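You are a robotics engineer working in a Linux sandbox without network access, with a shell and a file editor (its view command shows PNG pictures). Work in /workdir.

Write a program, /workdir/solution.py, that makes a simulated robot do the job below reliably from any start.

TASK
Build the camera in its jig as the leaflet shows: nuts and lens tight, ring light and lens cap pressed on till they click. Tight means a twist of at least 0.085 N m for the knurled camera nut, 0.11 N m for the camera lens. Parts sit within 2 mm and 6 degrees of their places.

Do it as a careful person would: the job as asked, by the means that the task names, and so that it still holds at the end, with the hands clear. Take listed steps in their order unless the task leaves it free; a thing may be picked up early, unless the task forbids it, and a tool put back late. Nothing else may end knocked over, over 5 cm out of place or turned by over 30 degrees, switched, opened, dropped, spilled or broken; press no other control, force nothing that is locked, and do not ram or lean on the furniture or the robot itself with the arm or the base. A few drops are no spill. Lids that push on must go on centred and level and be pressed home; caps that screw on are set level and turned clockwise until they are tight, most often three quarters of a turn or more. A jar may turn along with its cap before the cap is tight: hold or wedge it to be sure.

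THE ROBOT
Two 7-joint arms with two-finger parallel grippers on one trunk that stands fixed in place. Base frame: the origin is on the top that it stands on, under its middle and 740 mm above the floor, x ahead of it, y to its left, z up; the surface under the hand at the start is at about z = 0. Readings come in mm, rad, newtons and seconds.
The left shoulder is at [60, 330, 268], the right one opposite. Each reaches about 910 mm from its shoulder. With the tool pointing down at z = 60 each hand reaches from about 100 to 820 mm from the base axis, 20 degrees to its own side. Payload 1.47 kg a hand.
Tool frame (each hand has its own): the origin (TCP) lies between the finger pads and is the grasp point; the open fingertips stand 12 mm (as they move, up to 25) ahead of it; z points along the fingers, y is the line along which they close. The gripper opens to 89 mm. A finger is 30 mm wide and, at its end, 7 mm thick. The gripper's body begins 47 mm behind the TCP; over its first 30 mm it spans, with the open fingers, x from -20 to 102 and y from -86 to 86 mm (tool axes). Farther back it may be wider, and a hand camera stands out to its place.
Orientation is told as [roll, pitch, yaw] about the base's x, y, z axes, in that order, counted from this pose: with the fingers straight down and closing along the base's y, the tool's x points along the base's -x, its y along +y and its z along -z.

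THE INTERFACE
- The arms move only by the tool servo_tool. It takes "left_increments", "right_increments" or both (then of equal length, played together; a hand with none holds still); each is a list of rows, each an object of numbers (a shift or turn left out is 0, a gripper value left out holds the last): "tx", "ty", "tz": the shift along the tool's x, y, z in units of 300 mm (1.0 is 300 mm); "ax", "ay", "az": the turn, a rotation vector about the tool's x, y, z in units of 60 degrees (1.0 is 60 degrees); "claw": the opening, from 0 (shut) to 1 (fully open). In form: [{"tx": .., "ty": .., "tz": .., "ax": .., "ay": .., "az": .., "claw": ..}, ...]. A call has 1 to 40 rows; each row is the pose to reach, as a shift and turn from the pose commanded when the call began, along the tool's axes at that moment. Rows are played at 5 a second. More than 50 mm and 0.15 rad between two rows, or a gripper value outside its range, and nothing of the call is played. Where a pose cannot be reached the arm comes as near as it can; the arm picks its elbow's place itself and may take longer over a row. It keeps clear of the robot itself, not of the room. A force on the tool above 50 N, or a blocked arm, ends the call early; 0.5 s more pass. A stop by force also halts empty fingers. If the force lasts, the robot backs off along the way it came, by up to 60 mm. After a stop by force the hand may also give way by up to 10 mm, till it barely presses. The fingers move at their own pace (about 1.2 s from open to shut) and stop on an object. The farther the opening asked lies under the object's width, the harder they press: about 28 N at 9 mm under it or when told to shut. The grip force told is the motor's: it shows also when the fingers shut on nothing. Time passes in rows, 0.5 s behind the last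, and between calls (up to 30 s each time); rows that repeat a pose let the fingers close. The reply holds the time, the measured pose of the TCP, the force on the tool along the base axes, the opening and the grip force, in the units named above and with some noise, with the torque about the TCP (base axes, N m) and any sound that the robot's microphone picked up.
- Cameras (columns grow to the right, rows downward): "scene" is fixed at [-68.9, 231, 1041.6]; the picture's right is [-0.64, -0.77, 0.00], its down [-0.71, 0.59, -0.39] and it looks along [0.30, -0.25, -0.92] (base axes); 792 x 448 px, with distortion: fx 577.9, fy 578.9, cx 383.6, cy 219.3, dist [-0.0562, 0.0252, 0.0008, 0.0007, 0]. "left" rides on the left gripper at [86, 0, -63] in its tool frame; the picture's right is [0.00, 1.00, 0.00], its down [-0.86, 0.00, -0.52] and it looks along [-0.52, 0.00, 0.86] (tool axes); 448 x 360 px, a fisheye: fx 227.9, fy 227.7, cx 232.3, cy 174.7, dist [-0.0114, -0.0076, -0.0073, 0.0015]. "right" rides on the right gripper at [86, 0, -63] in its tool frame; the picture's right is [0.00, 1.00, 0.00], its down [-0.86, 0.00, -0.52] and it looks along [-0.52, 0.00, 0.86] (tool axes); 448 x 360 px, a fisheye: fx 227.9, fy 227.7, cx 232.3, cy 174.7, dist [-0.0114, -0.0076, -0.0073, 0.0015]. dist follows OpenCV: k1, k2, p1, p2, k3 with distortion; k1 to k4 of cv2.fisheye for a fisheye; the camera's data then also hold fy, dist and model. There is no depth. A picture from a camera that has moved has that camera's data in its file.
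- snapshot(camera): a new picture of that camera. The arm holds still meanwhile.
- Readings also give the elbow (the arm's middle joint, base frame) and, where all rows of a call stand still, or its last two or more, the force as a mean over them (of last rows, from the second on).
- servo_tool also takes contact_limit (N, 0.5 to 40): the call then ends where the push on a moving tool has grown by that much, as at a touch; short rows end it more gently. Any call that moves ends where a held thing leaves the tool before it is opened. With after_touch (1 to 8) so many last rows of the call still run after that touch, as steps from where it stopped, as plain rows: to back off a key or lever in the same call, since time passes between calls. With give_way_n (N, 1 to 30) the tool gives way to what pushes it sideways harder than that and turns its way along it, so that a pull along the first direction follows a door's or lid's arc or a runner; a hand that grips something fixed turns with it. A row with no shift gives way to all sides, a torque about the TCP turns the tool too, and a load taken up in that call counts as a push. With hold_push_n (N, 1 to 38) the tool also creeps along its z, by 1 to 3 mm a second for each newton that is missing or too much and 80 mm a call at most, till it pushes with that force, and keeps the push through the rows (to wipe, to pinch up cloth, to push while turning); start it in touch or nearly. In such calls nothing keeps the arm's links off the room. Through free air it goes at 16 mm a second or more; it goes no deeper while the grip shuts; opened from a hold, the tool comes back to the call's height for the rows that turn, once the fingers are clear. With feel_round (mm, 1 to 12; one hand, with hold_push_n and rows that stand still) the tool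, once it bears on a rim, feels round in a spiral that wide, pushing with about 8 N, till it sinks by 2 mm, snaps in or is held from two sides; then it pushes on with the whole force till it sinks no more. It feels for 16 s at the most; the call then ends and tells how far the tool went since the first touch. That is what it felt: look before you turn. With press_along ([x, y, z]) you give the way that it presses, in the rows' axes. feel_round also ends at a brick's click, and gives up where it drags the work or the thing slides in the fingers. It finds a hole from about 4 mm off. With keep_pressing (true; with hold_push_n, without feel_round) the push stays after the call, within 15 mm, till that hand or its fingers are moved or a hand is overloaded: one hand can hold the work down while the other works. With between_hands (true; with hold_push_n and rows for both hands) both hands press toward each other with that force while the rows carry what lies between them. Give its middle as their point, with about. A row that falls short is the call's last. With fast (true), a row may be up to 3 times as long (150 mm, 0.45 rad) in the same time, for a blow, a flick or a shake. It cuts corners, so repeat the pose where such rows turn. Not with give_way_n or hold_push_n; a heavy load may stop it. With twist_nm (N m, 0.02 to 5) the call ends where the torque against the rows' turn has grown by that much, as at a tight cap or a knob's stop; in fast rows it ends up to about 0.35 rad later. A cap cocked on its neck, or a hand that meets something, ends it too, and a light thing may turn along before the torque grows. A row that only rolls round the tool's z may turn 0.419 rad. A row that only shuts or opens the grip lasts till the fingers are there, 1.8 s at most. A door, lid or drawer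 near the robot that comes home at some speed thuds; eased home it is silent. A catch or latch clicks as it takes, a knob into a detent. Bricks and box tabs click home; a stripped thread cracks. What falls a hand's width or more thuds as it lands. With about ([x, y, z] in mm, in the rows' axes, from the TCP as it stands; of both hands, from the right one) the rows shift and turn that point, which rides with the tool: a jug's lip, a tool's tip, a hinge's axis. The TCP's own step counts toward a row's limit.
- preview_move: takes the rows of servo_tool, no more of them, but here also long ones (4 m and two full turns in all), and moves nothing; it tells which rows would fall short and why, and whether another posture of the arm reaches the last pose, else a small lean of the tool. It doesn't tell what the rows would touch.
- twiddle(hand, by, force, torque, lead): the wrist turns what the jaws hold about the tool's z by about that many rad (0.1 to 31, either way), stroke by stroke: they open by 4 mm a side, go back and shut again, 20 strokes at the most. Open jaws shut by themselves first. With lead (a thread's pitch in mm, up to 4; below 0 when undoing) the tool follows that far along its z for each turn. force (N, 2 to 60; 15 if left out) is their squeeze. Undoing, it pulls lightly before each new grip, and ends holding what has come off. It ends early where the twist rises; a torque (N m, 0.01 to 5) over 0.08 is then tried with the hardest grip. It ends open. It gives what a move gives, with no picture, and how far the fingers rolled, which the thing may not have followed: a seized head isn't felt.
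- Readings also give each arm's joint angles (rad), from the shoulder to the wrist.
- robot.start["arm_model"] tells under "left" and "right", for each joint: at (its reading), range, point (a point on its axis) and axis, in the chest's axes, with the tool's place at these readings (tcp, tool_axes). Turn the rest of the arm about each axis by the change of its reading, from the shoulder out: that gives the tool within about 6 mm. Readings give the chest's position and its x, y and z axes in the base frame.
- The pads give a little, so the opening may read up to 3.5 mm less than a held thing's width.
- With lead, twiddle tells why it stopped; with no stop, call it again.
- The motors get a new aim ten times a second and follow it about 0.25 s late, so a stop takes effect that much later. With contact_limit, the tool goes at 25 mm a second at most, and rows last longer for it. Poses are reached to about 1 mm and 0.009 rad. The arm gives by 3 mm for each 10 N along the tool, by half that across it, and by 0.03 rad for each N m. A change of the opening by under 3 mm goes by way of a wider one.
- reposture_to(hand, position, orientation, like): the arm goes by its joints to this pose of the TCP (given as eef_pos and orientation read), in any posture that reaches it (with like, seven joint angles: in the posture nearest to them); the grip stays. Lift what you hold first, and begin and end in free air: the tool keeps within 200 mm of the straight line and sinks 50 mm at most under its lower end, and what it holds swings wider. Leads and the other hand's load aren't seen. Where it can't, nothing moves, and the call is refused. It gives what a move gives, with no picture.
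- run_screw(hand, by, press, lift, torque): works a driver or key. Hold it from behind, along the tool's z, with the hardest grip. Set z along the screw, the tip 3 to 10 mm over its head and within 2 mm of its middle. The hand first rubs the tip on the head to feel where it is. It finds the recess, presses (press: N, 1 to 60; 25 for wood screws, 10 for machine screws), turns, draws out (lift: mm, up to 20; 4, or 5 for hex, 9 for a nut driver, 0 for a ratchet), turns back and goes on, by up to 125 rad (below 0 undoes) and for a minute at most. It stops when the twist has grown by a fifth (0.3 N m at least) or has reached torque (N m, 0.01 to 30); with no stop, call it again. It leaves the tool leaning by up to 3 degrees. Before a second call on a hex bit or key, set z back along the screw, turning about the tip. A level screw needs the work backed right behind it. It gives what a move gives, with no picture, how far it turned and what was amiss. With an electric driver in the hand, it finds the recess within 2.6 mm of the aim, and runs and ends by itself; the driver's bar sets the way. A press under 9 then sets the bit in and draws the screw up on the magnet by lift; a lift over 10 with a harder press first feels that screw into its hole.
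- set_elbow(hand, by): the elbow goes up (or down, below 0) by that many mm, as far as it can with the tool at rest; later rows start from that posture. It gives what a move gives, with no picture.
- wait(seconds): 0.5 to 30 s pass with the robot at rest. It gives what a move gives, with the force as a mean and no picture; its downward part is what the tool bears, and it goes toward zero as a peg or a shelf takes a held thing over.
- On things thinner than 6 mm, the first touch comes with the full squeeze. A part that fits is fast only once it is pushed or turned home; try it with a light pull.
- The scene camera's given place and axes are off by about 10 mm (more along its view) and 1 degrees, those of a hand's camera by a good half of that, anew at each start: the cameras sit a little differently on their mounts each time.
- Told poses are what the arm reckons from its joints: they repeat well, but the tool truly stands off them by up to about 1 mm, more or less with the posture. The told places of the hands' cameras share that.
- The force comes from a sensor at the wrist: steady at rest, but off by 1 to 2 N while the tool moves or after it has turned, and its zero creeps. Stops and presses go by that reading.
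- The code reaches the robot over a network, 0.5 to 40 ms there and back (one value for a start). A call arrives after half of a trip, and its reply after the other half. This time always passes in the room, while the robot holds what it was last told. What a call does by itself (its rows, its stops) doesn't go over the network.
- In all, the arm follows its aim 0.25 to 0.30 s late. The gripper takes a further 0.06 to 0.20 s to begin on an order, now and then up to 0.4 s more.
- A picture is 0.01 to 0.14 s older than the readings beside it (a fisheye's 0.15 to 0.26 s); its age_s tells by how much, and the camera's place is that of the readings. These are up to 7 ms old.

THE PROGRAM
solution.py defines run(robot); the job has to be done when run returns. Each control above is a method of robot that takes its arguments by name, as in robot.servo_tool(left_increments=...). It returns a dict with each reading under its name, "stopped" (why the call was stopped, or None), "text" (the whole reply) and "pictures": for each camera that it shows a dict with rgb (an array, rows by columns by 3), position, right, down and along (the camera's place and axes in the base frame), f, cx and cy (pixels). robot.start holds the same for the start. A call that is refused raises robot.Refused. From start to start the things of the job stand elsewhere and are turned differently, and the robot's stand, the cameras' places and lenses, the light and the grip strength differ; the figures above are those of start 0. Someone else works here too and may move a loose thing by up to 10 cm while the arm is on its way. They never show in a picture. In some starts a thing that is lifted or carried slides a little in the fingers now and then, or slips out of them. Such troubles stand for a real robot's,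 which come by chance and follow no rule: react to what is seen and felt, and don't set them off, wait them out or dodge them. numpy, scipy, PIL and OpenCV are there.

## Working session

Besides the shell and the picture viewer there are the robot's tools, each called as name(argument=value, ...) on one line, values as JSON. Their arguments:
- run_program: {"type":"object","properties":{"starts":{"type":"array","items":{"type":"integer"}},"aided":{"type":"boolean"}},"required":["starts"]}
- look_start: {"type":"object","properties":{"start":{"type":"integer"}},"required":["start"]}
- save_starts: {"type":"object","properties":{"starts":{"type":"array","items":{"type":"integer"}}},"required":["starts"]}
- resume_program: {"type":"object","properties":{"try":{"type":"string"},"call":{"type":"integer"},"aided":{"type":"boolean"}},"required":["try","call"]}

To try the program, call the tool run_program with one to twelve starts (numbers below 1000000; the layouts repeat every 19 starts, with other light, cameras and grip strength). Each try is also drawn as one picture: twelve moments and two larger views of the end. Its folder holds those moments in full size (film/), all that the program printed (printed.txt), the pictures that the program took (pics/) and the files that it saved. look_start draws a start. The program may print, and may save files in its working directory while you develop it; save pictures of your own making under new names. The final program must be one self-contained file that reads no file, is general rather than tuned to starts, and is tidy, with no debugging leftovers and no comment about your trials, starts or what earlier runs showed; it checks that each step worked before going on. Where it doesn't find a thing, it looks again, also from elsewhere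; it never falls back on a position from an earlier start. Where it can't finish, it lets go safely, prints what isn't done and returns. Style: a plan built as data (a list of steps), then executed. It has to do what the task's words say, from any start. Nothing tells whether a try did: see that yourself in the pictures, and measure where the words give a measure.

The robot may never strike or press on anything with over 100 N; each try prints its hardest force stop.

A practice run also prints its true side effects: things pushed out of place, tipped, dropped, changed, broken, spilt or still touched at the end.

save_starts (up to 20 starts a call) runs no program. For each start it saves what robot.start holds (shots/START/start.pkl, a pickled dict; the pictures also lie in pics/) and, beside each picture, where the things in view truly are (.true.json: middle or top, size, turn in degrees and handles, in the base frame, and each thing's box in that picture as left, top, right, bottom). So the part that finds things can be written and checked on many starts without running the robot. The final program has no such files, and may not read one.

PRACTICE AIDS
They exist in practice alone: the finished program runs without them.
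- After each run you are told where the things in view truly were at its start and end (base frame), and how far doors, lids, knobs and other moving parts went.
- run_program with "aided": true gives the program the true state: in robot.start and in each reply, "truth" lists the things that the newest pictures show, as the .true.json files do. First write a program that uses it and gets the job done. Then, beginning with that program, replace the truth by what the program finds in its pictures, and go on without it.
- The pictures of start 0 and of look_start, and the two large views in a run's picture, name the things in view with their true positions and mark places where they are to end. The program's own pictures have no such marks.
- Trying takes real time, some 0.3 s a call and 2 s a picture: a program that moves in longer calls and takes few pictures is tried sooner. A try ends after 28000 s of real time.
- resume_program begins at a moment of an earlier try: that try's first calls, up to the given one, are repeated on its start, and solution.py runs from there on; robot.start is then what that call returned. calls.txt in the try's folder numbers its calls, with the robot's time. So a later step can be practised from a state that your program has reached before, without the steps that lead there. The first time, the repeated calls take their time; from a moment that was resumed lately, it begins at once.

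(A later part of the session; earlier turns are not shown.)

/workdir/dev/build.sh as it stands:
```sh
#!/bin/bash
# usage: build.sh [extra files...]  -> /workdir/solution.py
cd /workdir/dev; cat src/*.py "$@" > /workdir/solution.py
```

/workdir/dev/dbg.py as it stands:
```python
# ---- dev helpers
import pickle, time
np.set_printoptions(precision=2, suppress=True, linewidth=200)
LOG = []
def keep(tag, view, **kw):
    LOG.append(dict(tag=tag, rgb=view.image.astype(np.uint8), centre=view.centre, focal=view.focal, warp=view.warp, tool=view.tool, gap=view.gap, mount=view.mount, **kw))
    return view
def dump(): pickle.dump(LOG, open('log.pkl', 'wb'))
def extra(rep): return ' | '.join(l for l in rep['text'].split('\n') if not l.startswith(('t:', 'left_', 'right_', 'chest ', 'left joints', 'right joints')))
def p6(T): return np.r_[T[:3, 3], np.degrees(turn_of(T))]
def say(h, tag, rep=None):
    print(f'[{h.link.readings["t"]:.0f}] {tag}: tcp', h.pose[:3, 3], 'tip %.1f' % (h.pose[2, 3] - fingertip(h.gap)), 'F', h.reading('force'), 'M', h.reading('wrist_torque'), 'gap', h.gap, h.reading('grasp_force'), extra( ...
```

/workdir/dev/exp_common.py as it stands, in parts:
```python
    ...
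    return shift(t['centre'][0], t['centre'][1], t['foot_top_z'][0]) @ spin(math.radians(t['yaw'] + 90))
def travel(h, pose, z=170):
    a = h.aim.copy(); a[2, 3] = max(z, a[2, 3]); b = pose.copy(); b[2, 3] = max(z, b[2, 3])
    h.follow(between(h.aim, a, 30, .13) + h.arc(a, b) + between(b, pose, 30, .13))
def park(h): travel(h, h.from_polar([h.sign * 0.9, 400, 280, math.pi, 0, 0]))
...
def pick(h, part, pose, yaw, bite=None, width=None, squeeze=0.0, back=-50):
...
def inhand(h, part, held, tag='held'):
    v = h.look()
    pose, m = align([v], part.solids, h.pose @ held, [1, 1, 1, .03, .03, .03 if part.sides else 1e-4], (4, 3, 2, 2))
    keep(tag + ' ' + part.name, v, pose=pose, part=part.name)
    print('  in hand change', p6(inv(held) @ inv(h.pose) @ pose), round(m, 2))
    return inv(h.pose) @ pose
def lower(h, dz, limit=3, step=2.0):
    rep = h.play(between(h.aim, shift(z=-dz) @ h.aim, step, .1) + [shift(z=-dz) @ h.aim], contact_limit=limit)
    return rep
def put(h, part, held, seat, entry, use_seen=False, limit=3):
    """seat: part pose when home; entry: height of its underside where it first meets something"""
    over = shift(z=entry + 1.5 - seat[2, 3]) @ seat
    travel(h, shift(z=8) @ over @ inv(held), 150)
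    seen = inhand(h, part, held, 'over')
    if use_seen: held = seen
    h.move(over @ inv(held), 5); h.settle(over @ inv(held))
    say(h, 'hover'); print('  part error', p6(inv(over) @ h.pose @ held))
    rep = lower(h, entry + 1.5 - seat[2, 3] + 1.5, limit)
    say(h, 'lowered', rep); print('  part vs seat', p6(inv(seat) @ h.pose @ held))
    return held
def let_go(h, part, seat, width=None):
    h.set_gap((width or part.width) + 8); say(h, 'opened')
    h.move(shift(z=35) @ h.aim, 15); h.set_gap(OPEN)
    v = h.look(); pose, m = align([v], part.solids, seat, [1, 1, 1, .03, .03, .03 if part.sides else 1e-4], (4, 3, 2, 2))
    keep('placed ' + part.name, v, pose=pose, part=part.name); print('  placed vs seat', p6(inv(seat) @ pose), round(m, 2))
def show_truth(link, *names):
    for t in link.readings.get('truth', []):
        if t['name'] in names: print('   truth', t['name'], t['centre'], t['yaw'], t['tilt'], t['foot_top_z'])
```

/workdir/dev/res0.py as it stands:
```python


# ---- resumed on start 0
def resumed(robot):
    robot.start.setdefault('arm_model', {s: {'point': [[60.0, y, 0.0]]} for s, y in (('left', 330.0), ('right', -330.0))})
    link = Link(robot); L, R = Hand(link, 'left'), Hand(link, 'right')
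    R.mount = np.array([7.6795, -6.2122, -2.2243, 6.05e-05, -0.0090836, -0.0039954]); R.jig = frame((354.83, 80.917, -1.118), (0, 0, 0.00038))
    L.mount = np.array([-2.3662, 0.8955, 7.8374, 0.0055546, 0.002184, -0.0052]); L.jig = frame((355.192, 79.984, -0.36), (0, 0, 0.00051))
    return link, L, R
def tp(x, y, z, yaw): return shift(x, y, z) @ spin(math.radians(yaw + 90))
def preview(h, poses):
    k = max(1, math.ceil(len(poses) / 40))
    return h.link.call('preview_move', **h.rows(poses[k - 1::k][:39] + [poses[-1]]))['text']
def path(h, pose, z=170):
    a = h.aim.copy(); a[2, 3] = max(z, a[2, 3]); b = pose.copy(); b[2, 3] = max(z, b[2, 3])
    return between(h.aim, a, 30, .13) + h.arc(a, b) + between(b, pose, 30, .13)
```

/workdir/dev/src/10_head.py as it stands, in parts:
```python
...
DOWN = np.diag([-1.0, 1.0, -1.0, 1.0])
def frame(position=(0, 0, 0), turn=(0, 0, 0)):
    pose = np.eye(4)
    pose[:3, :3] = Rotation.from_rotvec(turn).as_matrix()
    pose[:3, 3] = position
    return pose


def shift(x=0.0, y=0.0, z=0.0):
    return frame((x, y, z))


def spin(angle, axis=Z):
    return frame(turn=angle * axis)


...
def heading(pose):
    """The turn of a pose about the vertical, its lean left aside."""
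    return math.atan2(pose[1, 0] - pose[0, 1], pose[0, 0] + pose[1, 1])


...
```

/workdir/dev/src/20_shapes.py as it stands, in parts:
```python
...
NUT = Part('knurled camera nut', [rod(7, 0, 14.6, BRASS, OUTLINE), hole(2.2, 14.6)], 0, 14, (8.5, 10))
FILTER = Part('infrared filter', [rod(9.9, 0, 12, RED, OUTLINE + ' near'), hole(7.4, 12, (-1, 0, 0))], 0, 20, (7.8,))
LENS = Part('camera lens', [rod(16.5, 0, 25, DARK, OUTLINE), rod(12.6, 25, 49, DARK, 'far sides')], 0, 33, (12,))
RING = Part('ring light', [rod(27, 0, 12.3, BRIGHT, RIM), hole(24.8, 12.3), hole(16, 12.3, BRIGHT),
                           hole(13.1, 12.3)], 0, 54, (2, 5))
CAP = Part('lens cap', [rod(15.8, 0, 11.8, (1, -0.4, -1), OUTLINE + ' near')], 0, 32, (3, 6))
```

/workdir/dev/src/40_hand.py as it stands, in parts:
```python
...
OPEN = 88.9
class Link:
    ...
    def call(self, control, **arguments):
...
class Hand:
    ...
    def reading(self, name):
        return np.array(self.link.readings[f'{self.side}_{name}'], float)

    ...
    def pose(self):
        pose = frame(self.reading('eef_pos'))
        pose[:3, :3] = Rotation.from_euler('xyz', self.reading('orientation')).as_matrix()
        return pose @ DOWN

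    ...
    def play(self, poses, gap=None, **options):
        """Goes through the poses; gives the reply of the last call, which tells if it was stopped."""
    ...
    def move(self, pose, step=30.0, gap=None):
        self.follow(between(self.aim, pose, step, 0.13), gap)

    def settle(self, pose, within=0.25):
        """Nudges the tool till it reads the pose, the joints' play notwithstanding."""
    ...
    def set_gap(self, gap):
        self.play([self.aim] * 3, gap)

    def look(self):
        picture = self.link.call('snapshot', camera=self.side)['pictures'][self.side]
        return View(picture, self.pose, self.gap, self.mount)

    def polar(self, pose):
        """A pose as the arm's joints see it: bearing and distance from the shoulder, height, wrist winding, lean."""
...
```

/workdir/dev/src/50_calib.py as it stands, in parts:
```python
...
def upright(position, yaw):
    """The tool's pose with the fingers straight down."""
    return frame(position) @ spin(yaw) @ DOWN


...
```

resume_program(try="013_start0", call=263, aided=true)

```text
start 0: the program ran to its end; ended at 879 s after 38 calls; force stops 0; side effects: none; picture: runs/015_start0/film.png
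truly, at the start (base frame, mm): power board middle [417.0, 329.0, 21.0], turned -90.0 degrees; board spacer middle [263.0, 153.0, 8.0], turned -112.0 degrees; board spacer middle [443.0, 153.0, 8.0], turned 68.0 degrees; sensor board middle [417.0, 241.0, 18.0], turned -90.0 degrees; camera shell middle [200.0, 292.0, 17.0], turned 155.0 degrees; front plate middle [509.0, -200.0, 11.0], turned -110.0 degrees; infrared filter middle [251.0, 8.0, 6.0], turned -23.0 degrees; knurled camera nut middle [235.0, 52.0, 8.0], turned -19.0 degrees; knurled camera nut middle [148.0, 53.0, 8.0], turned -35.0 degrees; camera lens middle [124.0, -180.0, 25.0], turned -4.0 degrees; ring light middle [203.0, -65.0, 6.0], turned 6.0 degrees; lens cap middle [453.0, 65.0, 6.0], turned -8.0 degrees; camera board tray middle [355.0, 285.0, 8.0], turned -90.0 degrees; camera optics tray middle [365.0, -136.0, 8.0], turned -92.0 degrees; camera back middle [355.0, 80.0, 47.0], turned -90.0 degrees; camera jig middle [355.0, 80.0, 11.0], turned -90.0 degrees
truly, at the end (base frame, mm): sensor board middle [355.0, 80.0, 56.0], turned -90.0 degrees; camera shell middle [356.0, 79.0, 45.0], turned 179.0 degrees; front plate middle [356.0, 79.0, 68.0], turned 90.0 degrees; infrared filter middle [251.0, 8.0, 6.0], turned -23.0 degrees; knurled camera nut middle [374.0, 61.0, 75.0], turned 125.0 degrees; knurled camera nut middle [336.0, 99.0, 75.0], turned 79.0 degrees; camera lens middle [124.0, -180.0, 25.0], turned -4.0 degrees; ring light middle [203.0, -65.0, 6.0], turned 6.0 degrees; lens cap middle [453.0, 65.0, 6.0], turned -8.0 degrees; camera back middle [355.0, 80.0, 47.0], turned -91.0 degrees; camera jig middle [355.0, 80.0, 11.0], turned -90.0 degrees; camera board tray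 middle [355.0, 285.0, 8.0], turned -90.0 degrees; camera optics tray middle [365.0, -136.0, 8.0], turned -92.0 degrees; camera leaflet middle [609.0, 109.0, 133.0], turned -94.0 degrees; white lead middle [295.0, 637.0, 2.0]; red lead middle [370.0, 637.0, 2.0]
[726] open: tcp [336. 100. 100.] tip 75.0 F [-0.1 -0.3  0.5] M [ 0.01  0.01 -0.01] gap 22.1 0.0 
[127.0, -171.0, -89.0]
[738] twiddle 0.12: tcp [335.2 100.5  99.7] tip 74.7 F [-0.3 -0.1  0.1] M [ 0.   -0.02 -0.02] gap 22.1 0.1 fingers rolled: 0.035 | strokes: 2 | stopped: the twist at the wrist rose to the torque asked for
   yaw 2.283 [126.0, -171.0, -90.0]
[752] twiddle 0.14: tcp [335.8 100.2 100.7] tip 75.7 F [-0.1  0.   0. ] M [-0.02  0.    0.  ] gap 22.1 0.1 fingers rolled: 0.192 | strokes: 2 | stopped: the twist at the wrist rose to the torque asked for
   yaw 1.873 [126.0, -173.0, -90.0]
[786] twiddle 0.16: tcp [335.4 100.9 100. ] tip 75.0 F [0.  0.2 0.1] M [-0.04  0.01 -0.01] gap 22.1 0.1 fingers rolled: 3.002 | strokes: 4
   yaw 1.8429949999879167 [125.0, 98.0, -91.0]
[820] twiddle 0.20: tcp [336.1  99.9 100.4] tip 75.4 F [-0.1  0.   0.2] M [-0.03 -0.01 -0.01] gap 22.1 0.0 fingers rolled: 3.002 | strokes: 3
   yaw 1.9810090000637506 [125.0, 99.0, -91.0]
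[845] twiddle 0.25: tcp [335.9  99.7 100.1] tip 75.1 F [-0.1  0.1  0.2] M [-0.03  0.01  0.  ] gap 22.1 0.1 fingers rolled: 3.002 | strokes: 3
   yaw 2.1259859999241666 [125.0, 98.0, -91.0]
[870] twiddle 0.40: tcp [336.3  99.7 100.3] tip 75.3 F [ 0.  -0.1  0.2] M [-0.02  0.03  0.  ] gap 21.6 0.0 fingers rolled: 3.002 | strokes: 3
   yaw 2.2639979999986664 [125.0, 79.0, -91.0]
```

```bash
cd /workdir/dev; cat > exp5.py <<'E'
def yaws(link):
    T = link.readings['truth']
    return [t['yaw'] for t in T if t['name'] in (NUT.name, 'camera back')]
def run(robot):
    link, L, R = resumed(robot)
    h = R
    g = upright((336.0, 99.9, 68 - 1.1 + 9 + 25), 2.4)
    travel(h, shift(z=20) @ g, 140); h.set_gap(22); h.move(g, 10); h.settle(g); say(h, 'open'); print(yaws(link))
    for by, tq in [(-6, 0.3)] + [(3, t) for t in (0.03, 0.03, 0.05, 0.07, 0.09, 0.11, 0.13, 0.13, 0.15, 0.15, 0.15, 0.12)]:
        t0 = time.time()
        rep = link.call('twiddle', hand=h.side, by=by, force=30, torque=tq, lead=0.7 * np.sign(by)); h.aim = h.pose
        print('%.2f' % tq, yaws(link), link.readings['t'], round(time.time() - t0), h.pose[:3, 3], extra(rep))
        g2 = upright(g[:3, 3], heading(h.pose @ DOWN)); h.set_gap(22); h.move(g2); h.settle(g2, .4)
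E
./build.sh dbg.py exp_common.py res0.py exp5.py
```

```text
(no output)
```

resume_program(try="013_start0", call=263, aided=true)

```text
start 0: the program ran to its end; ended at 1000 s after 74 calls; force stops 0; side effects: none; picture: runs/016_start0/film.png
truly, at the start (base frame, mm): power board middle [417.0, 329.0, 21.0], turned -90.0 degrees; board spacer middle [263.0, 153.0, 8.0], turned -112.0 degrees; board spacer middle [443.0, 153.0, 8.0], turned 68.0 degrees; sensor board middle [417.0, 241.0, 18.0], turned -90.0 degrees; camera shell middle [200.0, 292.0, 17.0], turned 155.0 degrees; front plate middle [509.0, -200.0, 11.0], turned -110.0 degrees; infrared filter middle [251.0, 8.0, 6.0], turned -23.0 degrees; knurled camera nut middle [235.0, 52.0, 8.0], turned -19.0 degrees; knurled camera nut middle [148.0, 53.0, 8.0], turned -35.0 degrees; camera lens middle [124.0, -180.0, 25.0], turned -4.0 degrees; ring light middle [203.0, -65.0, 6.0], turned 6.0 degrees; lens cap middle [453.0, 65.0, 6.0], turned -8.0 degrees; camera board tray middle [355.0, 285.0, 8.0], turned -90.0 degrees; camera optics tray middle [365.0, -136.0, 8.0], turned -92.0 degrees; camera back middle [355.0, 80.0, 47.0], turned -90.0 degrees; camera jig middle [355.0, 80.0, 11.0], turned -90.0 degrees
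truly, at the end (base frame, mm): sensor board middle [356.0, 81.0, 56.0], turned -89.0 degrees; camera shell middle [356.0, 80.0, 45.0], turned -180.0 degrees; front plate middle [356.0, 80.0, 68.0], turned 91.0 degrees; infrared filter middle [251.0, 8.0, 6.0], turned -23.0 degrees; knurled camera nut middle [374.0, 61.0, 75.0], turned 126.0 degrees; knurled camera nut middle [336.0, 99.0, 75.0], turned -179.0 degrees; camera lens middle [124.0, -180.0, 25.0], turned -4.0 degrees; ring light middle [203.0, -65.0, 6.0], turned 6.0 degrees; lens cap middle [453.0, 65.0, 6.0], turned -8.0 degrees; camera back middle [355.0, 80.0, 47.0], turned -90.0 degrees; camera jig middle [355.0, 80.0, 11.0], turned -90.0 degrees; camera board tray middle [355.0, 285.0, 8.0], turned -90.0 degrees; camera optics tray middle [365.0, -136.0, 8.0], turned -92.0 degrees; camera leaflet middle [609.0, 109.0, 133.0], turned -94.0 degrees; white lead middle [295.0, 637.0, 2.0]; red lead middle [370.0, 637.0, 2.0]
[732] open: tcp [336.4 100.2 101.4] tip 76.4 F [ 0.1 -0.1  0.3] M [ 0.    0.04 -0.01] gap 22.1 0.0 
[127.0, -171.0, -89.0]
0.30 [127.0, 165.0, -89.0] 758.1 40 [335.   99.9 101.6] fingers rolled: -6.004 | strokes: 3
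0.03 [126.0, -8.0, -90.0] 780.4 35 [335.9 100.  101. ] fingers rolled: 3.002 | strokes: 4
0.03 [126.0, -131.0, -90.0] 807.0 35 [336.  100.  100.3] fingers rolled: 2.007 | strokes: 3 | stopped: the twist at the wrist rose to the torque asked for
0.05 [126.0, -144.0, -90.0] 821.3 17 [336.1  99.6 101. ] fingers rolled: 0.035 | strokes: 2 | stopped: the twist at the wrist rose to the torque asked for
0.07 [127.0, -150.0, -90.0] 835.6 15 [335.8  99.8 100.8] fingers rolled: 0.017 | strokes: 2 | stopped: the twist at the wrist rose to the torque asked for
0.09 [126.0, -158.0, -90.0] 849.8 17 [335.6  99.9 100.7] fingers rolled: 0.035 | strokes: 2 | stopped: the twist at the wrist rose to the torque asked for
0.11 [127.0, -167.0, -90.0] 867.9 16 [336.   99.8 101.1] fingers rolled: 0.035 | strokes: 2 | stopped: the twist at the wrist rose to the torque asked for
0.13 [126.0, -173.0, -90.0] 882.2 16 [335.5  99.8 100.9] fingers rolled: 0.035 | strokes: 2 | stopped: the twist at the wrist rose to the torque asked for
0.13 [126.0, -174.0, -90.0] 904.3 18 [336.5  99.7 101.3] fingers rolled: 0.035 | strokes: 2 | stopped: the twist at the wrist rose to the torque asked for
0.15 [127.0, -174.0, -89.0] 919.5 21 [335.3 100.7 101.1] fingers rolled: 0.384 | strokes: 2 | stopped: the twist at the wrist rose to the torque asked for
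0.15 [126.0, -178.0, -90.0] 954.0 51 [335.4 100.3 100.6] fingers rolled: 2.478 | strokes: 4 | stopped: the twist at the wrist rose to the torque asked for
0.15 [126.0, -179.0, -90.0] 972.1 22 [335.9 100.3 100.6] fingers rolled: 0.838 | strokes: 2 | stopped: the twist at the wrist rose to the torque asked for
0.12 [126.0, -179.0, -90.0] 990.3 16 [335.7 100.2 100.1] fingers rolled: 0.035 | strokes: 2 | stopped: the twist at the wrist rose to the torque asked for
```

```bash
cd /workdir/dev; cat > exp6.py <<'E'
def run(robot):
    link, L, R = resumed(robot)
    try:
        h = R
        held = pick(h, FILTER, tp(251, 8, 0, 0), math.pi + 0.9, back=-30)
        inhand(h, FILTER, held)
        yaw = min([math.radians(a) for a in (-45, 135)], key=lambda a: abs(h.polar(upright(h.jig[:3, 3], a))[3] - math.pi))
        seat = h.jig @ shift(0, 0, 66) @ spin(yaw)
        put(h, FILTER, held, seat, 75, limit=3); show_truth(link, FILTER.name)
        let_go(h, FILTER, seat @ shift(z=2)); h.move(shift(z=0.1) @ h.aim); show_truth(link, FILTER.name)
        held = pick(h, LENS, tp(124, -180, 0, 0), 1.2 + math.pi, bite=18, back=0)
        inhand(h, LENS, held)
        seat = h.jig @ shift(0, 0, 68) @ spin(yaw)
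        put(h, LENS, held, seat, 83, limit=4); show_truth(link, LENS.name)
        for k in range(6):
            rep = link.call('twiddle', hand=h.side, by=6.0, force=20, torque=0.16, lead=0.8); h.aim = h.pose
            say(h, 'twiddle', rep); show_truth(link, LENS.name)
            if rep['stopped'] or 'twist' in rep['text']: break
        h.move(shift(z=45) @ h.aim, 15); h.set_gap(OPEN); keep('lens', h.look()); h.move(shift(z=0.1) @ h.aim); show_truth(link, LENS.name)
    finally: dump()
E
sed -i 's/def travel(h, pose, z=170)/def travel(h, pose, z=190)/; s/@ inv(held), 150)/@ inv(held), 170)/' exp_common.py
./build.sh dbg.py exp_common.py res0.py exp6.py
```

```text
(no output)
```

resume_program(try="013_start0", call=263, aided=true)

```text
start 0: the program crashed; ended at 767 s after 42 calls; force stops 0; side effects: none; picture: runs/017_start0/film.png
truly, at the start (base frame, mm): power board middle [417.0, 329.0, 21.0], turned -90.0 degrees; board spacer middle [263.0, 153.0, 8.0], turned -112.0 degrees; board spacer middle [443.0, 153.0, 8.0], turned 68.0 degrees; sensor board middle [417.0, 241.0, 18.0], turned -90.0 degrees; camera shell middle [200.0, 292.0, 17.0], turned 155.0 degrees; front plate middle [509.0, -200.0, 11.0], turned -110.0 degrees; infrared filter middle [251.0, 8.0, 6.0], turned -23.0 degrees; knurled camera nut middle [235.0, 52.0, 8.0], turned -19.0 degrees; knurled camera nut middle [148.0, 53.0, 8.0], turned -35.0 degrees; camera lens middle [124.0, -180.0, 25.0], turned -4.0 degrees; ring light middle [203.0, -65.0, 6.0], turned 6.0 degrees; lens cap middle [453.0, 65.0, 6.0], turned -8.0 degrees; camera board tray middle [355.0, 285.0, 8.0], turned -90.0 degrees; camera optics tray middle [365.0, -136.0,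 8.0], turned -92.0 degrees; camera back middle [355.0, 80.0, 47.0], turned -90.0 degrees; camera jig middle [355.0, 80.0, 11.0], turned -90.0 degrees
truly, at the end (base frame, mm): camera shell middle [356.0, 80.0, 45.0], turned -179.0 degrees; front plate middle [355.0, 80.0, 68.0], turned 91.0 degrees; infrared filter middle [355.0, 80.0, 77.0], turned 60.0 degrees; knurled camera nut middle [374.0, 61.0, 75.0], turned 127.0 degrees; knurled camera nut middle [336.0, 99.0, 75.0], turned -171.0 degrees; camera lens middle [124.0, -180.0, 25.0], turned -4.0 degrees; ring light middle [203.0, -65.0, 6.0], turned 6.0 degrees; lens cap middle [453.0, 65.0, 6.0], turned -8.0 degrees; blue plug middle [200.0, -389.0, 7.0], turned 0.0 degrees; blue plug middle [240.0, -389.0, 7.0], turned 0.0 degrees; camera optics tray middle [365.0, -136.0, 8.0], turned -92.0 degrees; yellow plug middle [275.0, -389.0, 7.0], turned 0.0 degrees; white lead middle [295.0, 637.0, 2.0]; red lead middle [370.0, 637.0, 2.0]; yellow plug middle [315.0, -389.0, 7.0], turned 0.0 degrees; green lead middle [220.0, 637.0, 2.0]
infrared filter at [ 251.03    8.68   -0.93   -0.01   -0.02 -128.43] 0.84 0.96
[736] gripped: tcp [252.2   8.7  32.5] tip 7.5 F [-0.2 -0.2  0.6] M [ 0.   -0.01  0.  ] gap 19.2 27.4 
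  in hand change [ 0.39 -0.19  0.03  0.39  0.13  0.  ] 0.8
  in hand change [ 0.51 -0.14 -0.11 -0.29  0.42  0.  ] 0.58
[748] hover: tcp [354.3  81.2 110.2] tip 85.2 F [-0.2  0.1  0.2] M [-0.05 -0.03  0.01] gap 19.2 27.8 
  part error [ 0.1  -0.08  0.37 -0.11  0.1  -0.15]
[750] lowered: tcp [353.9  81.  103.4] tip 78.4 F [0.2 0.1 0.1] M [-0.04  0.02  0.  ] gap 19.2 28.0 stopped in row 6 (right hand): the force on the tool changed by as much as was asked; the commanded pose now lies on the row's line, as far along as the tool got
  part vs seat [ 0.02 -0.37  5.19  0.12 -0.01 -0.03]
   truth infrared filter [355.0, 79.0, 77.0] 60.0 0 [71.0, 83.0]
[752] opened: tcp [353.9  81.  103.4] tip 78.6 F [ 0.   0.  -0.1] M [0.   0.   0.01] gap 28.3 0.1 
  placed vs seat [ 1.44 -0.58  1.56 -0.04 -0.3  -0.  ] 0.9
   truth infrared filter [355.0, 80.0, 77.0] 60.0 0 [71.0, 83.0]
camera lens at [ 125.01 -179.43   -0.91   -0.01    0.05 -111.25] 0.78 0.76
Traceback (most recent call last):
  File "solution.py", line 653, in run
    held = pick(h, LENS, tp(124, -180, 0, 0), 1.2 + math.pi, bite=18, back=0)
  File "solution.py", line 593, in pick
    h.move(g, 10); h.settle(g, 0.35)
    ~~~~~~^^^^^^^
  File "solution.py", line 461, in move
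    self.follow(between(self.aim, pose, step, 0.13), gap)
    ~~~~~~~~~~~^^^^^^^^^^^^^^^^^^^^^^^^^^^^^^^^^^^^^^^^^^
  File "solution.py", line 453, in follow
    reply = self.play([*poses, poses[-1]], gap)
  File "solution.py", line 444, in play
    raise Setback(f'the {self.side} arm fell short' + reply['text'][-400:])
<run_path>.Setback: the right arm fell short[1.969, -2.021, -1.403, 3.163, -1.393, 2.018, 0.789]
right_elbow: [211.8, -557.1, 147.9]
right hand out of reach, approached as far as the arm can: row 2 (row 2: joint 2, 4 at its end (1 is at the shoulder); short by 4.0 mm and 0.0 rad)
right joints allow a turn about the tool's z of: [2.269, -2.618]
chest position: [0.1, -0.0, 268.1]
chest axes: [[1.0, 0.0, 0.0], [0.0, 1.0, 0.0], [0.0, 0.0, 1.0]]
```

```bash
cd /workdir/dev; grep -n -E '^2(8|9)[0-9]' ../runs/017_start0/calls.txt | tr '\n' ';' | cut -c1-900; cat > exp7.py <<'E'
def run(robot):
    link, L, R = resumed(robot)
    try:
        park(R); h = L
        yaw = min([math.radians(a) for a in (-45, 135)], key=lambda a: abs(h.polar(upright(h.jig[:3, 3], a))[3] - math.pi))
        held = pick(h, LENS, tp(124, -180, 0, 0), math.pi - 1.0, bite=18, back=0)
        inhand(h, LENS, held)
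        seat = h.jig @ shift(0, 0, 68) @ spin(yaw)
        put(h, LENS, held, seat, 83, limit=4); show_truth(link, LENS.name)
        for k in range(6):
            rep = link.call('twiddle', hand=h.side, by=4.0, force=20, torque=0.16, lead=0.8); h.aim = h.pose
            say(h, 'twiddle', rep); show_truth(link, LENS.name)
            if rep['stopped'] or 'twist' in rep['text']: break
        h.move(shift(z=45) @ h.aim, 15); h.set_gap(OPEN); keep('lens', h.look()); h.move(shift(z=0.1) @ h.aim); show_truth(link, LENS.name)
    finally: dump()
E
./build.sh dbg.py exp_common.py res0.py exp7.py
```

```text
280:280 735.9 s servo_tool;281:281 737.2 s servo_tool;282:282 737.2 s snapshot;283:283 741.4 s servo_tool;284:284 741.5 s snapshot;285:285 742.6 s servo_tool;286:286 743.6 s servo_tool;287:287 744.5 s servo_tool;288:288 745.5 s servo_tool;289:289 746.4 s servo_tool;290:290 747.4 s servo_tool;291:291 748.3 s servo_tool;292:292 750.0 s servo_tool;293:293 751.5 s servo_tool;294:294 752.9 s servo_tool;295:295 755.0 s servo_tool;296:296 755.0 s snapshot;297:297 756.0 s servo_tool;298:298 761.2 s servo_tool;299:299 761.2 s snapshot;
```

resume_program(try="017_start0", call=297, aided=true)

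```text
start 0: the program crashed; ended at 770 s after 2 calls; force stops 0; side effects: none; picture: runs/018_start0/film.png
truly, at the start (base frame, mm): power board middle [417.0, 329.0, 21.0], turned -90.0 degrees; board spacer middle [263.0, 153.0, 8.0], turned -112.0 degrees; board spacer middle [443.0, 153.0, 8.0], turned 68.0 degrees; sensor board middle [417.0, 241.0, 18.0], turned -90.0 degrees; camera shell middle [200.0, 292.0, 17.0], turned 155.0 degrees; front plate middle [509.0, -200.0, 11.0], turned -110.0 degrees; infrared filter middle [251.0, 8.0, 6.0], turned -23.0 degrees; knurled camera nut middle [235.0, 52.0, 8.0], turned -19.0 degrees; knurled camera nut middle [148.0, 53.0, 8.0], turned -35.0 degrees; camera lens middle [124.0, -180.0, 25.0], turned -4.0 degrees; ring light middle [203.0, -65.0, 6.0], turned 6.0 degrees; lens cap middle [453.0, 65.0, 6.0], turned -8.0 degrees; camera board tray middle [355.0, 285.0, 8.0], turned -90.0 degrees; camera optics tray middle [365.0, -136.0, 8.0], turned -92.0 degrees; camera back middle [355.0, 80.0, 47.0], turned -90.0 degrees; camera jig middle [355.0, 80.0, 11.0], turned -90.0 degrees
truly, at the end (base frame, mm): camera shell middle [356.0, 80.0, 45.0], turned -179.0 degrees; front plate middle [355.0, 80.0, 68.0], turned 91.0 degrees; infrared filter middle [355.0, 80.0, 77.0], turned 60.0 degrees; knurled camera nut middle [374.0, 61.0, 75.0], turned 127.0 degrees; knurled camera nut middle [336.0, 99.0, 75.0], turned -171.0 degrees; camera lens middle [124.0, -180.0, 25.0], turned -4.0 degrees; ring light middle [203.0, -65.0, 6.0], turned 6.0 degrees; lens cap middle [453.0, 65.0, 6.0], turned -8.0 degrees; camera optics tray middle [365.0, -136.0, 8.0], turned -92.0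 degrees; blue plug middle [200.0, -389.0, 7.0], turned 0.0 degrees; blue plug middle [240.0, -389.0, 7.0], turned 0.0 degrees; yellow lead middle [295.0, -507.0, 2.0]; yellow plug middle [275.0, -389.0, 7.0], turned 0.0 degrees; yellow plug middle [315.0, -389.0, 7.0], turned 0.0 degrees; blue lead middle [220.0, -507.0, 2.0]; camera back middle [355.0, 80.0, 47.0], turned -89.0 degrees
Traceback (most recent call last):
  File "solution.py", line 648, in run
    held = pick(h, LENS, tp(124, -180, 0, 0), math.pi - 1.0, bite=18, back=0)
  File "solution.py", line 584, in pick
    travel(h, top); V = [h.look()]; h.move(shift(z=25) @ hover); h.move(hover); V.append(h.look())
    ~~~~~~^^^^^^^^
  File "solution.py", line 564, in travel
    h.follow(between(h.aim, a, 30, .13) + h.arc(a, b) + between(b, pose, 30, .13))
    ~~~~~~~~^^^^^^^^^^^^^^^^^^^^^^^^^^^^^^^^^^^^^^^^^^^^^^^^^^^^^^^^^^^^^^^^^^^^^^
  File "solution.py", line 453, in follow
    reply = self.play([*poses, poses[-1]], gap)
  File "solution.py", line 444, in play
    raise Setback(f'the {self.side} arm fell short' + reply['text'][-400:])
<run_path>.Setback: the left arm fell short.002, 2.248]
right_force: [0.4, 0.1, -0.2]
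right_wrist_torque: [-0.01, 0.1, -0.01]
right_finger_gap: 88.9
right_grasp_force: 0.1
right_joint angles: [-0.468, -0.274, -0.382, 2.157, -0.103, 1.244, 0.089]
right_elbow: [21.9, -333.1, 563.0]
left joints allow a turn about the tool's z of: [1.047, -2.618]
chest position: [0.1, -0.0, 268.1]
chest axes: [[1.0, 0.0, 0.0], [0.0, 1.0, 0.0], [0.0, 0.0, 1.0]]
```

```bash
cd /workdir/dev; cat > exp7.py <<'E'
def run(robot):
    link, L, R = resumed(robot)
    try:
        h = R
        b = math.atan2(150, 64)
        pose = frame((125.0, -179.4, -0.9)) @ spin(b + math.pi)
        g = pose @ shift(z=32) @ DOWN @ spin(-0.35, Y)
        print(g[:3, 2], g[:3, 0])
        travel(h, g @ shift(z=-50)); h.set_gap(50); h.move(g, 10); h.settle(g, .4); held = inv(h.pose) @ pose; h.set_gap(0); say(h, 'gripped')
        h.move(shift(z=40) @ h.aim, 15)
        spot = frame((265, -10, 1.5)) @ spin(b + math.pi)
        travel(h, spot @ inv(held), 120); lower(h, 5); say(h, 'down'); h.set_gap(50); h.move(h.aim @ shift(z=-50), 15); h.set_gap(OPEN)
        yaw = min([math.radians(a) for a in (-45, 135)], key=lambda a: abs(h.polar(upright(h.jig[:3, 3], a))[3] - math.pi))
        held = pick(h, LENS, tp(265, -10, 0, 0), math.pi + 1.0, bite=18, back=-30)
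        inhand(h, LENS, held)
        seat = h.jig @ shift(0, 0, 68) @ spin(yaw)
        put(h, LENS, held, seat, 83, limit=4); show_truth(link, LENS.name)
        for k in range(6):
            rep = link.call('twiddle', hand=h.side, by=4.0, force=20, torque=0.16, lead=0.8); h.aim = h.pose
            say(h, 'twiddle', rep); show_truth(link, LENS.name)
            if rep['stopped'] or 'twist' in rep['text']: break
        h.move(shift(z=45) @ h.aim, 15); h.set_gap(OPEN); keep('lens', h.look()); h.move(shift(z=0.1) @ h.aim); show_truth(link, LENS.name)
    finally: dump()
E
sed -i "s/ + reply\['text'\]\[-400:\])/ + ' '.join(l for l in reply['text'].split(chr(10)) if 'reach' in l))/" src/40_hand.py
./build.sh dbg.py exp_common.py res0.py exp7.py
```

```text
(no output)
```

resume_program(try="017_start0", call=297, aided=true)

```text
start 0: the program ran to its end; ended at 920 s after 54 calls; force stops 0; side effects: none; picture: runs/019_start0/film.png
truly, at the start (base frame, mm): power board middle [417.0, 329.0, 21.0], turned -90.0 degrees; board spacer middle [263.0, 153.0, 8.0], turned -112.0 degrees; board spacer middle [443.0, 153.0, 8.0], turned 68.0 degrees; sensor board middle [417.0, 241.0, 18.0], turned -90.0 degrees; camera shell middle [200.0, 292.0, 17.0], turned 155.0 degrees; front plate middle [509.0, -200.0, 11.0], turned -110.0 degrees; infrared filter middle [251.0, 8.0, 6.0], turned -23.0 degrees; knurled camera nut middle [235.0, 52.0, 8.0], turned -19.0 degrees; knurled camera nut middle [148.0, 53.0, 8.0], turned -35.0 degrees; camera lens middle [124.0, -180.0, 25.0], turned -4.0 degrees; ring light middle [203.0, -65.0, 6.0], turned 6.0 degrees; lens cap middle [453.0, 65.0, 6.0], turned -8.0 degrees; camera board tray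 middle [355.0, 285.0, 8.0], turned -90.0 degrees; camera optics tray middle [365.0, -136.0, 8.0], turned -92.0 degrees; camera back middle [355.0, 80.0, 47.0], turned -90.0 degrees; camera jig middle [355.0, 80.0, 11.0], turned -90.0 degrees
truly, at the end (base frame, mm): camera shell middle [355.0, 80.0, 45.0], turned -179.0 degrees; front plate middle [355.0, 80.0, 68.0], turned 91.0 degrees; infrared filter middle [355.0, 80.0, 77.0], turned 61.0 degrees; knurled camera nut middle [374.0, 61.0, 75.0], turned 127.0 degrees; knurled camera nut middle [336.0, 99.0, 75.0], turned -171.0 degrees; camera lens middle [355.0, 80.0, 93.0], turned 80.0 degrees; ring light middle [203.0, -65.0, 6.0], turned 6.0 degrees; lens cap middle [453.0, 65.0, 6.0], turned -8.0 degrees; camera back middle [355.0, 80.0, 47.0], turned -89.0 degrees; camera jig middle [355.0, 80.0, 11.0], turned -90.0 degrees; camera board tray middle [355.0, 285.0, 8.0], turned -90.0 degrees; camera leaflet middle [609.0, 109.0, 133.0], turned -94.0 degrees; camera optics tray middle [365.0, -136.0, 8.0], turned -92.0 degrees; white lead middle [295.0, 637.0, 2.0]; red lead middle [370.0, 637.0, 2.0]; green lead middle [220.0, 637.0, 2.0]
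[-0.13 -0.32 -0.94] [ 0.37  0.86 -0.34]
[770] gripped: tcp [ 124.6 -179.4   31. ] tip 6.5 F [-0.2 -0.3  0.1] M [-0.03  0.05 -0.01] gap 32.8 27.8 
[775] down: tcp [265.4  -9.3  30.9] tip 6.4 F [-0.1  0.2  0.3] M [-0.04  0.01  0.  ] gap 32.8 28.2 
camera lens at [ 265.14   -9.3    -0.35   -0.1    -0.12 -122.7 ] 0.73 0.84
[799] gripped: tcp [264.8  -9.7  41.8] tip 17.3 F [0.3 0.2 0.8] M [-0.05  0.03 -0.02] gap 32.8 27.4 
  in hand change [ 0.04 -0.01  0.44  0.3  -1.39 -0.  ] 0.75
  in hand change [-0.03  0.02  0.24 -0.13  0.14  0.  ] 0.61
[813] hover: tcp [354.8  81.1 126.2] tip 101.7 F [-0.2  0.3 -0.3] M [-0.05 -0.06  0.01] gap 32.8 28.2 
  part error [-0.72 -0.06 -0.35 -0.07 -0.11  0.08]
[816] lowered: tcp [355.2  80.8 112.1] tip 87.6 F [0.1 0.  0.4] M [-0.01 -0.01 -0.01] gap 32.8 27.9 stopped in row 9 (right hand): the force on the tool changed by as much as was asked; the commanded pose now lies on the row's line, as far along as the tool got
  part vs seat [-0.23  0.01  3.17 -0.07 -0.11  0.08]
   truth camera lens [355.0, 80.0, 95.0] 74.0 0 [70.0, 120.0]
[825] twiddle: tcp [354.9  81.4 111.7] tip 88.9 F [-0.2  0.  -0.2] M [-0.01 -0.01 -0.01] gap 48.9 0.2 fingers rolled: 3.997 | strokes: 2
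   truth camera lens [355.0, 80.0, 95.0] -155.0 0 [70.0, 120.0]
[853] twiddle: tcp [355.4  81.3 111.5] tip 88.6 F [ 0.  -0.2 -0.2] M [ 0.01  0.03 -0.03] gap 48.4 0.0 fingers rolled: 3.997 | strokes: 3
   truth camera lens [355.0, 80.0, 94.0] -25.0 0 [69.0, 119.0]
[872] twiddle: tcp [355.1  81.1 111.3] tip 88.4 F [ 0.  -0.2 -0.2] M [ 0.03  0.04 -0.02] gap 48.4 0.1 fingers rolled: 3.997 | strokes: 3
   truth camera lens [355.0, 80.0, 94.0] 106.0 0 [69.0, 119.0]
[891] twiddle: tcp [354.9  81.2 111.3] tip 88.5 F [ 0.1 -0.3  0. ] M [ 0.05  0.03 -0.03] gap 48.9 0.1 fingers rolled: 3.997 | strokes: 3
   truth camera lens [355.0, 80.0, 93.0] -122.0 0 [68.0, 118.0]
[916] twiddle: tcp [356.5  81.1 110.4] tip 87.6 F [ 0.  -0.3  0.1] M [ 0.05  0.03 -0.03] gap 48.9 0.0 fingers rolled: 2.531 | strokes: 3 | stopped: the twist at the wrist rose to the torque asked for
   truth camera lens [355.0, 80.0, 93.0] 80.0 0 [68.0, 118.0]
   truth camera lens [355.0, 80.0, 93.0] 80.0 0 [68.0, 118.0]
```

```bash
cd /workdir/dev; tail -1 ../runs/019_start0/calls.txt; cat > exp8.py <<'E'
def run(robot):
    link, L, R = resumed(robot)
    try:
        h = R
        yaw = min([math.radians(a) for a in (-45, 135)], key=lambda a: abs(h.polar(upright(h.jig[:3, 3], a))[3] - math.pi))
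        for part, xy, z, y0 in ((RING, (203, -65), 93, math.pi + 1.0), (CAP, (453, 65), 108, math.pi + 1.2)):
            held = pick(h, part, tp(*xy, 0, 0), y0, back=-30)
            inhand(h, part, held)
            seat = h.jig @ shift(0, 0, z) @ spin(yaw)
            put(h, part, held, seat, 119, limit=3); show_truth(link, part.name)
            for k in range(10):
                rep = h.play([shift(z=-0.7) @ h.aim] * 4)
                print('%.1f' % (inv(seat) @ h.pose @ held)[2, 3], h.reading('force'), [t['foot_top_z'] for t in link.readings['truth'] if t['name'] == part.name], extra(rep))
                if h.reading('force')[2] > 25: break
            let_go(h, part, seat); h.move(shift(z=0.1) @ h.aim); show_truth(link, part.name)
    finally: dump()
E
sed -i 's/def travel(h, pose, z=190)/def travel(h, pose, z=200)/; s/@ inv(held), 170)/@ inv(held), 200)/' exp_common.py
./build.sh dbg.py exp_common.py res0.py exp8.py
```

```text
351 920.5 s servo_tool
```

resume_program(try="019_start0", call=351, aided=true)

```text
start 0: the program ran to its end; ended at 1027 s after 87 calls; force stops 0; side effects: none; picture: runs/020_start0/film.png
truly, at the start (base frame, mm): power board middle [417.0, 329.0, 21.0], turned -90.0 degrees; board spacer middle [263.0, 153.0, 8.0], turned -112.0 degrees; board spacer middle [443.0, 153.0, 8.0], turned 68.0 degrees; sensor board middle [417.0, 241.0, 18.0], turned -90.0 degrees; camera shell middle [200.0, 292.0, 17.0], turned 155.0 degrees; front plate middle [509.0, -200.0, 11.0], turned -110.0 degrees; infrared filter middle [251.0, 8.0, 6.0], turned -23.0 degrees; knurled camera nut middle [235.0, 52.0, 8.0], turned -19.0 degrees; knurled camera nut middle [148.0, 53.0, 8.0], turned -35.0 degrees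; camera lens middle [124.0, -180.0, 25.0], turned -4.0 degrees; ring light middle [203.0, -65.0, 6.0], turned 6.0 degrees; lens cap middle [453.0, 65.0, 6.0], turned -8.0 degrees; camera board tray middle [355.0, 285.0, 8.0], turned -90.0 degrees; camera optics tray middle [365.0, -136.0, 8.0], turned -92.0 degrees; camera back middle [355.0, 80.0, 47.0], turned -90.0 degrees; camera jig middle [355.0, 80.0, 11.0], turned -90.0 degrees
truly, at the end (base frame, mm): camera shell middle [355.0, 80.0, 45.0], turned 180.0 degrees; front plate middle [355.0, 80.0, 68.0], turned 90.0 degrees; infrared filter middle [355.0, 80.0, 77.0], turned 61.0 degrees; knurled camera nut middle [374.0, 61.0, 75.0], turned 126.0 degrees; knurled camera nut middle [336.0, 99.0, 75.0], turned -171.0 degrees; camera lens middle [355.0, 80.0, 93.0], turned 79.0 degrees; ring light middle [355.0, 80.0, 100.0], turned 83.0 degrees; lens cap middle [355.0, 80.0, 117.0], turned 58.0 degrees; camera back middle [355.0, 80.0, 47.0], turned -90.0 degrees; camera jig middle [355.0, 80.0, 11.0], turned -90.0 degrees; camera leaflet middle [609.0, 109.0, 133.0], turned -94.0 degrees; camera board tray middle [355.0, 285.0, 8.0], turned -90.0 degrees; camera optics tray middle [365.0, -136.0, 8.0], turned -92.0 degrees; white lead middle [295.0, 637.0, 2.0]; red lead middle [370.0, 637.0, 2.0]; green lead middle [220.0, 637.0, 2.0]
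  ] gap 52.8 26.5 
  part error [ 0.11  0.49  0.01  0.4   0.07 -0.2 ]
[958] lowered: tcp [355.1  80.6 116.9] tip 94.7 F [0.1 0.1 0.7] M [-0.14 -0.01 -0.03] gap 52.8 27.1 heard: snap | stopped in row 17 (right hand): the force on the tool changed by as much as was asked; the commanded pose now lies on the row's line, as far along as the tool got
  part vs seat [ 0.37  0.09  0.92  0.29 -0.04 -0.2 ]
   truth ring light [355.0, 80.0, 100.0] 84.0 0 [94.0, 106.0]
0.9 [-0.1  0.   2.6] [[94.0, 106.0]] 
0.9 [-0.1  0.1  2.6] [[94.0, 106.0]] 
0.9 [-0.8 -0.8  4.8] [[94.0, 106.0]] 
0.9 [-1.6 -1.9  6.6] [[94.0, 106.0]] 
0.9 [-1.4 -1.8  6.6] [[94.0, 106.0]] 
0.8 [-2.2 -2.6  8.5] [[94.0, 106.0]] 
0.8 [-2.9 -3.4 10.5] [[94.0, 106.0]] 
0.8 [-2.7 -3.6 10.5] [[94.0, 106.0]] 
0.8 [-3.6 -4.2 12.3] [[94.0, 106.0]] 
0.8 [-4.1 -5.1 14.2] [[94.0, 106.0]] 
[973] opened: tcp [355.3  80.8 116.8] tip 96.4 F [-0.3  0.   0.2] M [ 0.   -0.04  0.  ] gap 61.9 0.1 
  placed vs seat [ 0.37  0.44  1.18  0.07 -0.02  0.  ] 0.64
   truth ring light [355.0, 80.0, 100.0] 84.0 0 [94.0, 106.0]
lens cap at [ 452.67   66.16   -1.19   -0.     -0.01 -111.25] 0.85 0.9
[991] gripped: tcp [452.4  66.1  26.2] tip 1.6 F [-0.2 -0.2  0.1] M [ 0.05 -0.02 -0.02] gap 30.7 27.9 
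  in hand change [ 0.8  -0.14 -0.76  0.18 -0.64 -0.  ] 0.7
  in hand change [ 0.45 -0.24 -0.44  0.61  1.59 -0.  ] 0.7
[1005] hover: tcp [354.5  81.6 147.3] tip 122.7 F [0.1 0.  0.1] M [0.01 0.02 0.  ] gap 30.7 27.9 
  part error [-0.9   0.36 -0.59  0.    0.05  0.02]
[1007] lowered: tcp [354.7  81.  141.5] tip 116.9 F [ 0.  -0.4 -0.4] M [-0.05 -0.03  0.01] gap 30.7 27.5 stopped in row 5 (right hand): the force on the tool changed by as much as was asked; the commanded pose now lies on the row's line, as far along as the tool got
  part vs seat [-0.31  0.08  7.23  0.   -0.01 -0.03]
   truth lens cap [355.0, 80.0, 121.0] 58.0 0 [115.0, 127.0]
7.4 [-0.1 -0.4  0.2] [[115.0, 127.0]] 
6.2 [-0.1 -0.3 -0.3] [[114.0, 126.0]] 
6.3 [-0.2 -0.4 -0.4] [[114.0, 126.0]] 
5.3 [-0.1 -0.5 -0.2] [[113.0, 125.0]] 
4.5 [ 0.  -0.4 -0.1] [[112.0, 124.0]] 
4.6 [ 0.  -0.4  0. ] [[112.0, 124.0]] 
3.2 [ 0.3 -0.2  0.2] [[111.0, 123.0]] 
3.2 [ 0.  -0.4  2.5] [[111.0, 123.0]] 
3.2 [ 0.  -0.3  2.5] [[111.0, 123.0]] 
3.1 [-0.5 -1.1  4.3] [[111.0, 123.0]] 
[1023] opened: tcp [354.8  81.  137.5] tip 113.6 F [ 0.1 -0.1 -0.1] M [0.02 0.01 0.01] gap 40.3 0.0 
  placed vs seat [ 1.23  0.16  1.57  0.22 -1.02 -0.  ] 0.81
   truth lens cap [355.0, 80.0, 117.0] 58.0 0 [111.0, 123.0]
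```

```bash
cd /workdir; head -8 runs/020_start0/printed.txt | cut -c1-200; grep -n snap runs/020_start0/printed.txt | cut -c1-100; cat runs/020_start0/calls.txt | tail -45 | tr '\n' ';' | cut -c1-1200
```

```text
ring light at [ 202.67  -64.3    -1.09   -0.11   -0.06 -122.7 ] 0.96 0.86
[939] gripped: tcp [203.1 -64.5  23.1] tip 0.9 F [-0.2 -0.2  0.5] M [ 0.    0.   -0.04] gap 52.8 27.7 
  in hand change [-0.11 -0.12  0.3   0.09  0.25 -0.  ] 0.76
  in hand change [-0.17 -0.06  0.3   0.1   0.36 -0.  ] 0.75
[954] hover: tcp [355.2  81.  144.6] tip 122.4 F [ 0.   0.2 -0.4] M [-0.04  0.01  0.  ] gap 52.8 26.5 
  part error [ 0.11  0.49  0.01  0.4   0.07 -0.2 ]
[958] lowered: tcp [355.1  80.6 116.9] tip 94.7 F [0.1 0.1 0.7] M [-0.14 -0.01 -0.03] gap 52.8 27.1 heard: snap | stopped in row 17 (right hand): the force on the tool changed by as much as was asked;
  part vs seat [ 0.37  0.09  0.92  0.29 -0.04 -0.2 ]
7:[958] lowered: tcp [355.1  80.6 116.9] tip 94.7 F [0.1 0.1 0.7] M [-0.14 -0.01 -0.03] gap 52.8 27.
394 974.2 s servo_tool;395 975.8 s servo_tool;396 975.8 s snapshot;397 976.8 s servo_tool;398 980.8 s servo_tool;399 980.8 s snapshot;400 982.0 s servo_tool;401 982.9 s servo_tool;402 982.9 s snapshot;403 984.5 s servo_tool;404 985.6 s servo_tool;405 986.6 s servo_tool;406 987.6 s servo_tool;407 988.5 s servo_tool;408 989.5 s servo_tool;409 991.2 s servo_tool;410 992.6 s servo_tool;411 992.6 s snapshot;412 996.6 s servo_tool;413 996.6 s snapshot;414 997.8 s servo_tool;415 998.8 s servo_tool;416 999.7 s servo_tool;417 1000.7 s servo_tool;418 1001.6 s servo_tool;419 1002.6 s servo_tool;420 1003.5 s servo_tool;421 1004.5 s servo_tool;422 1005.4 s servo_tool;423 1007.0 s servo_tool;424 1008.4 s servo_tool;425 1009.8 s servo_tool;426 1011.1 s servo_tool;427 1012.5 s servo_tool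;428 1013.8 s servo_tool;429 1015.2 s servo_tool;430 1016.5 s servo_tool;431 1017.9 s servo_tool;432 1019.3 s servo_tool;433 1020.6 s servo_tool;434 1022.6 s servo_tool;435 1023.9 s servo_tool;436 1025.9 s servo_tool;437 1025.9 s snapshot;438 1026.9 s servo_tool;
```

View /workdir/runs/020_start0/film.png

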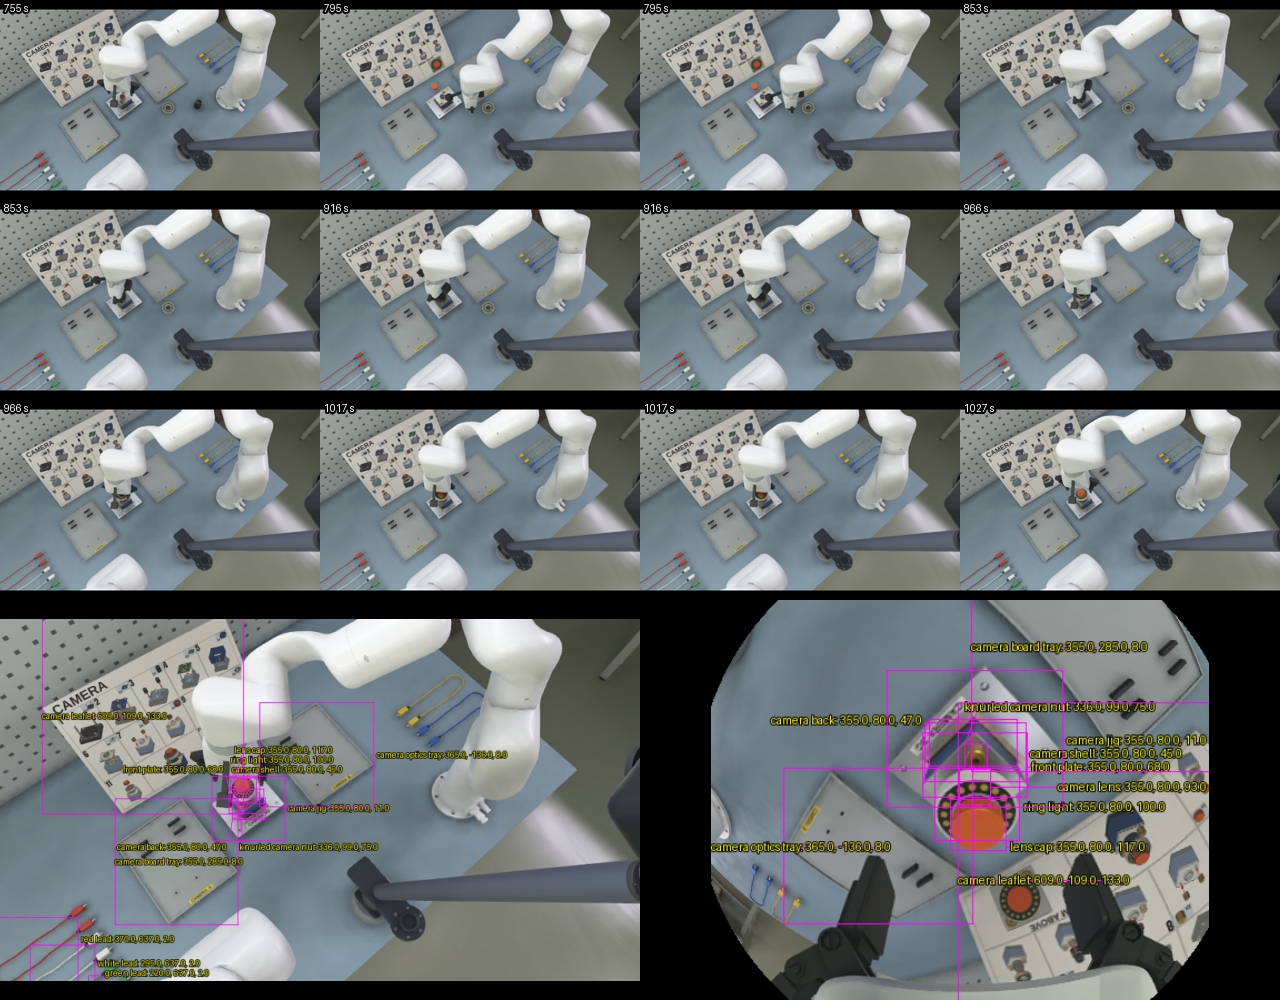

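```bash
cd /workdir/dev; cat > exp9.py <<'E'
def run(robot):
    link, L, R = resumed(robot)
    h = R
    for k in range(16):
        rep = h.play([shift(z=-0.8) @ h.aim] * 4)
        print(h.pose[:3, 3], h.reading('force'), [t['foot_top_z'] for t in link.readings['truth'] if t['name'] == CAP.name], extra(rep))
        if h.reading('force')[2] > 25: break
E
./build.sh dbg.py exp_common.py res0.py exp9.py
```

```text
(no output)
```

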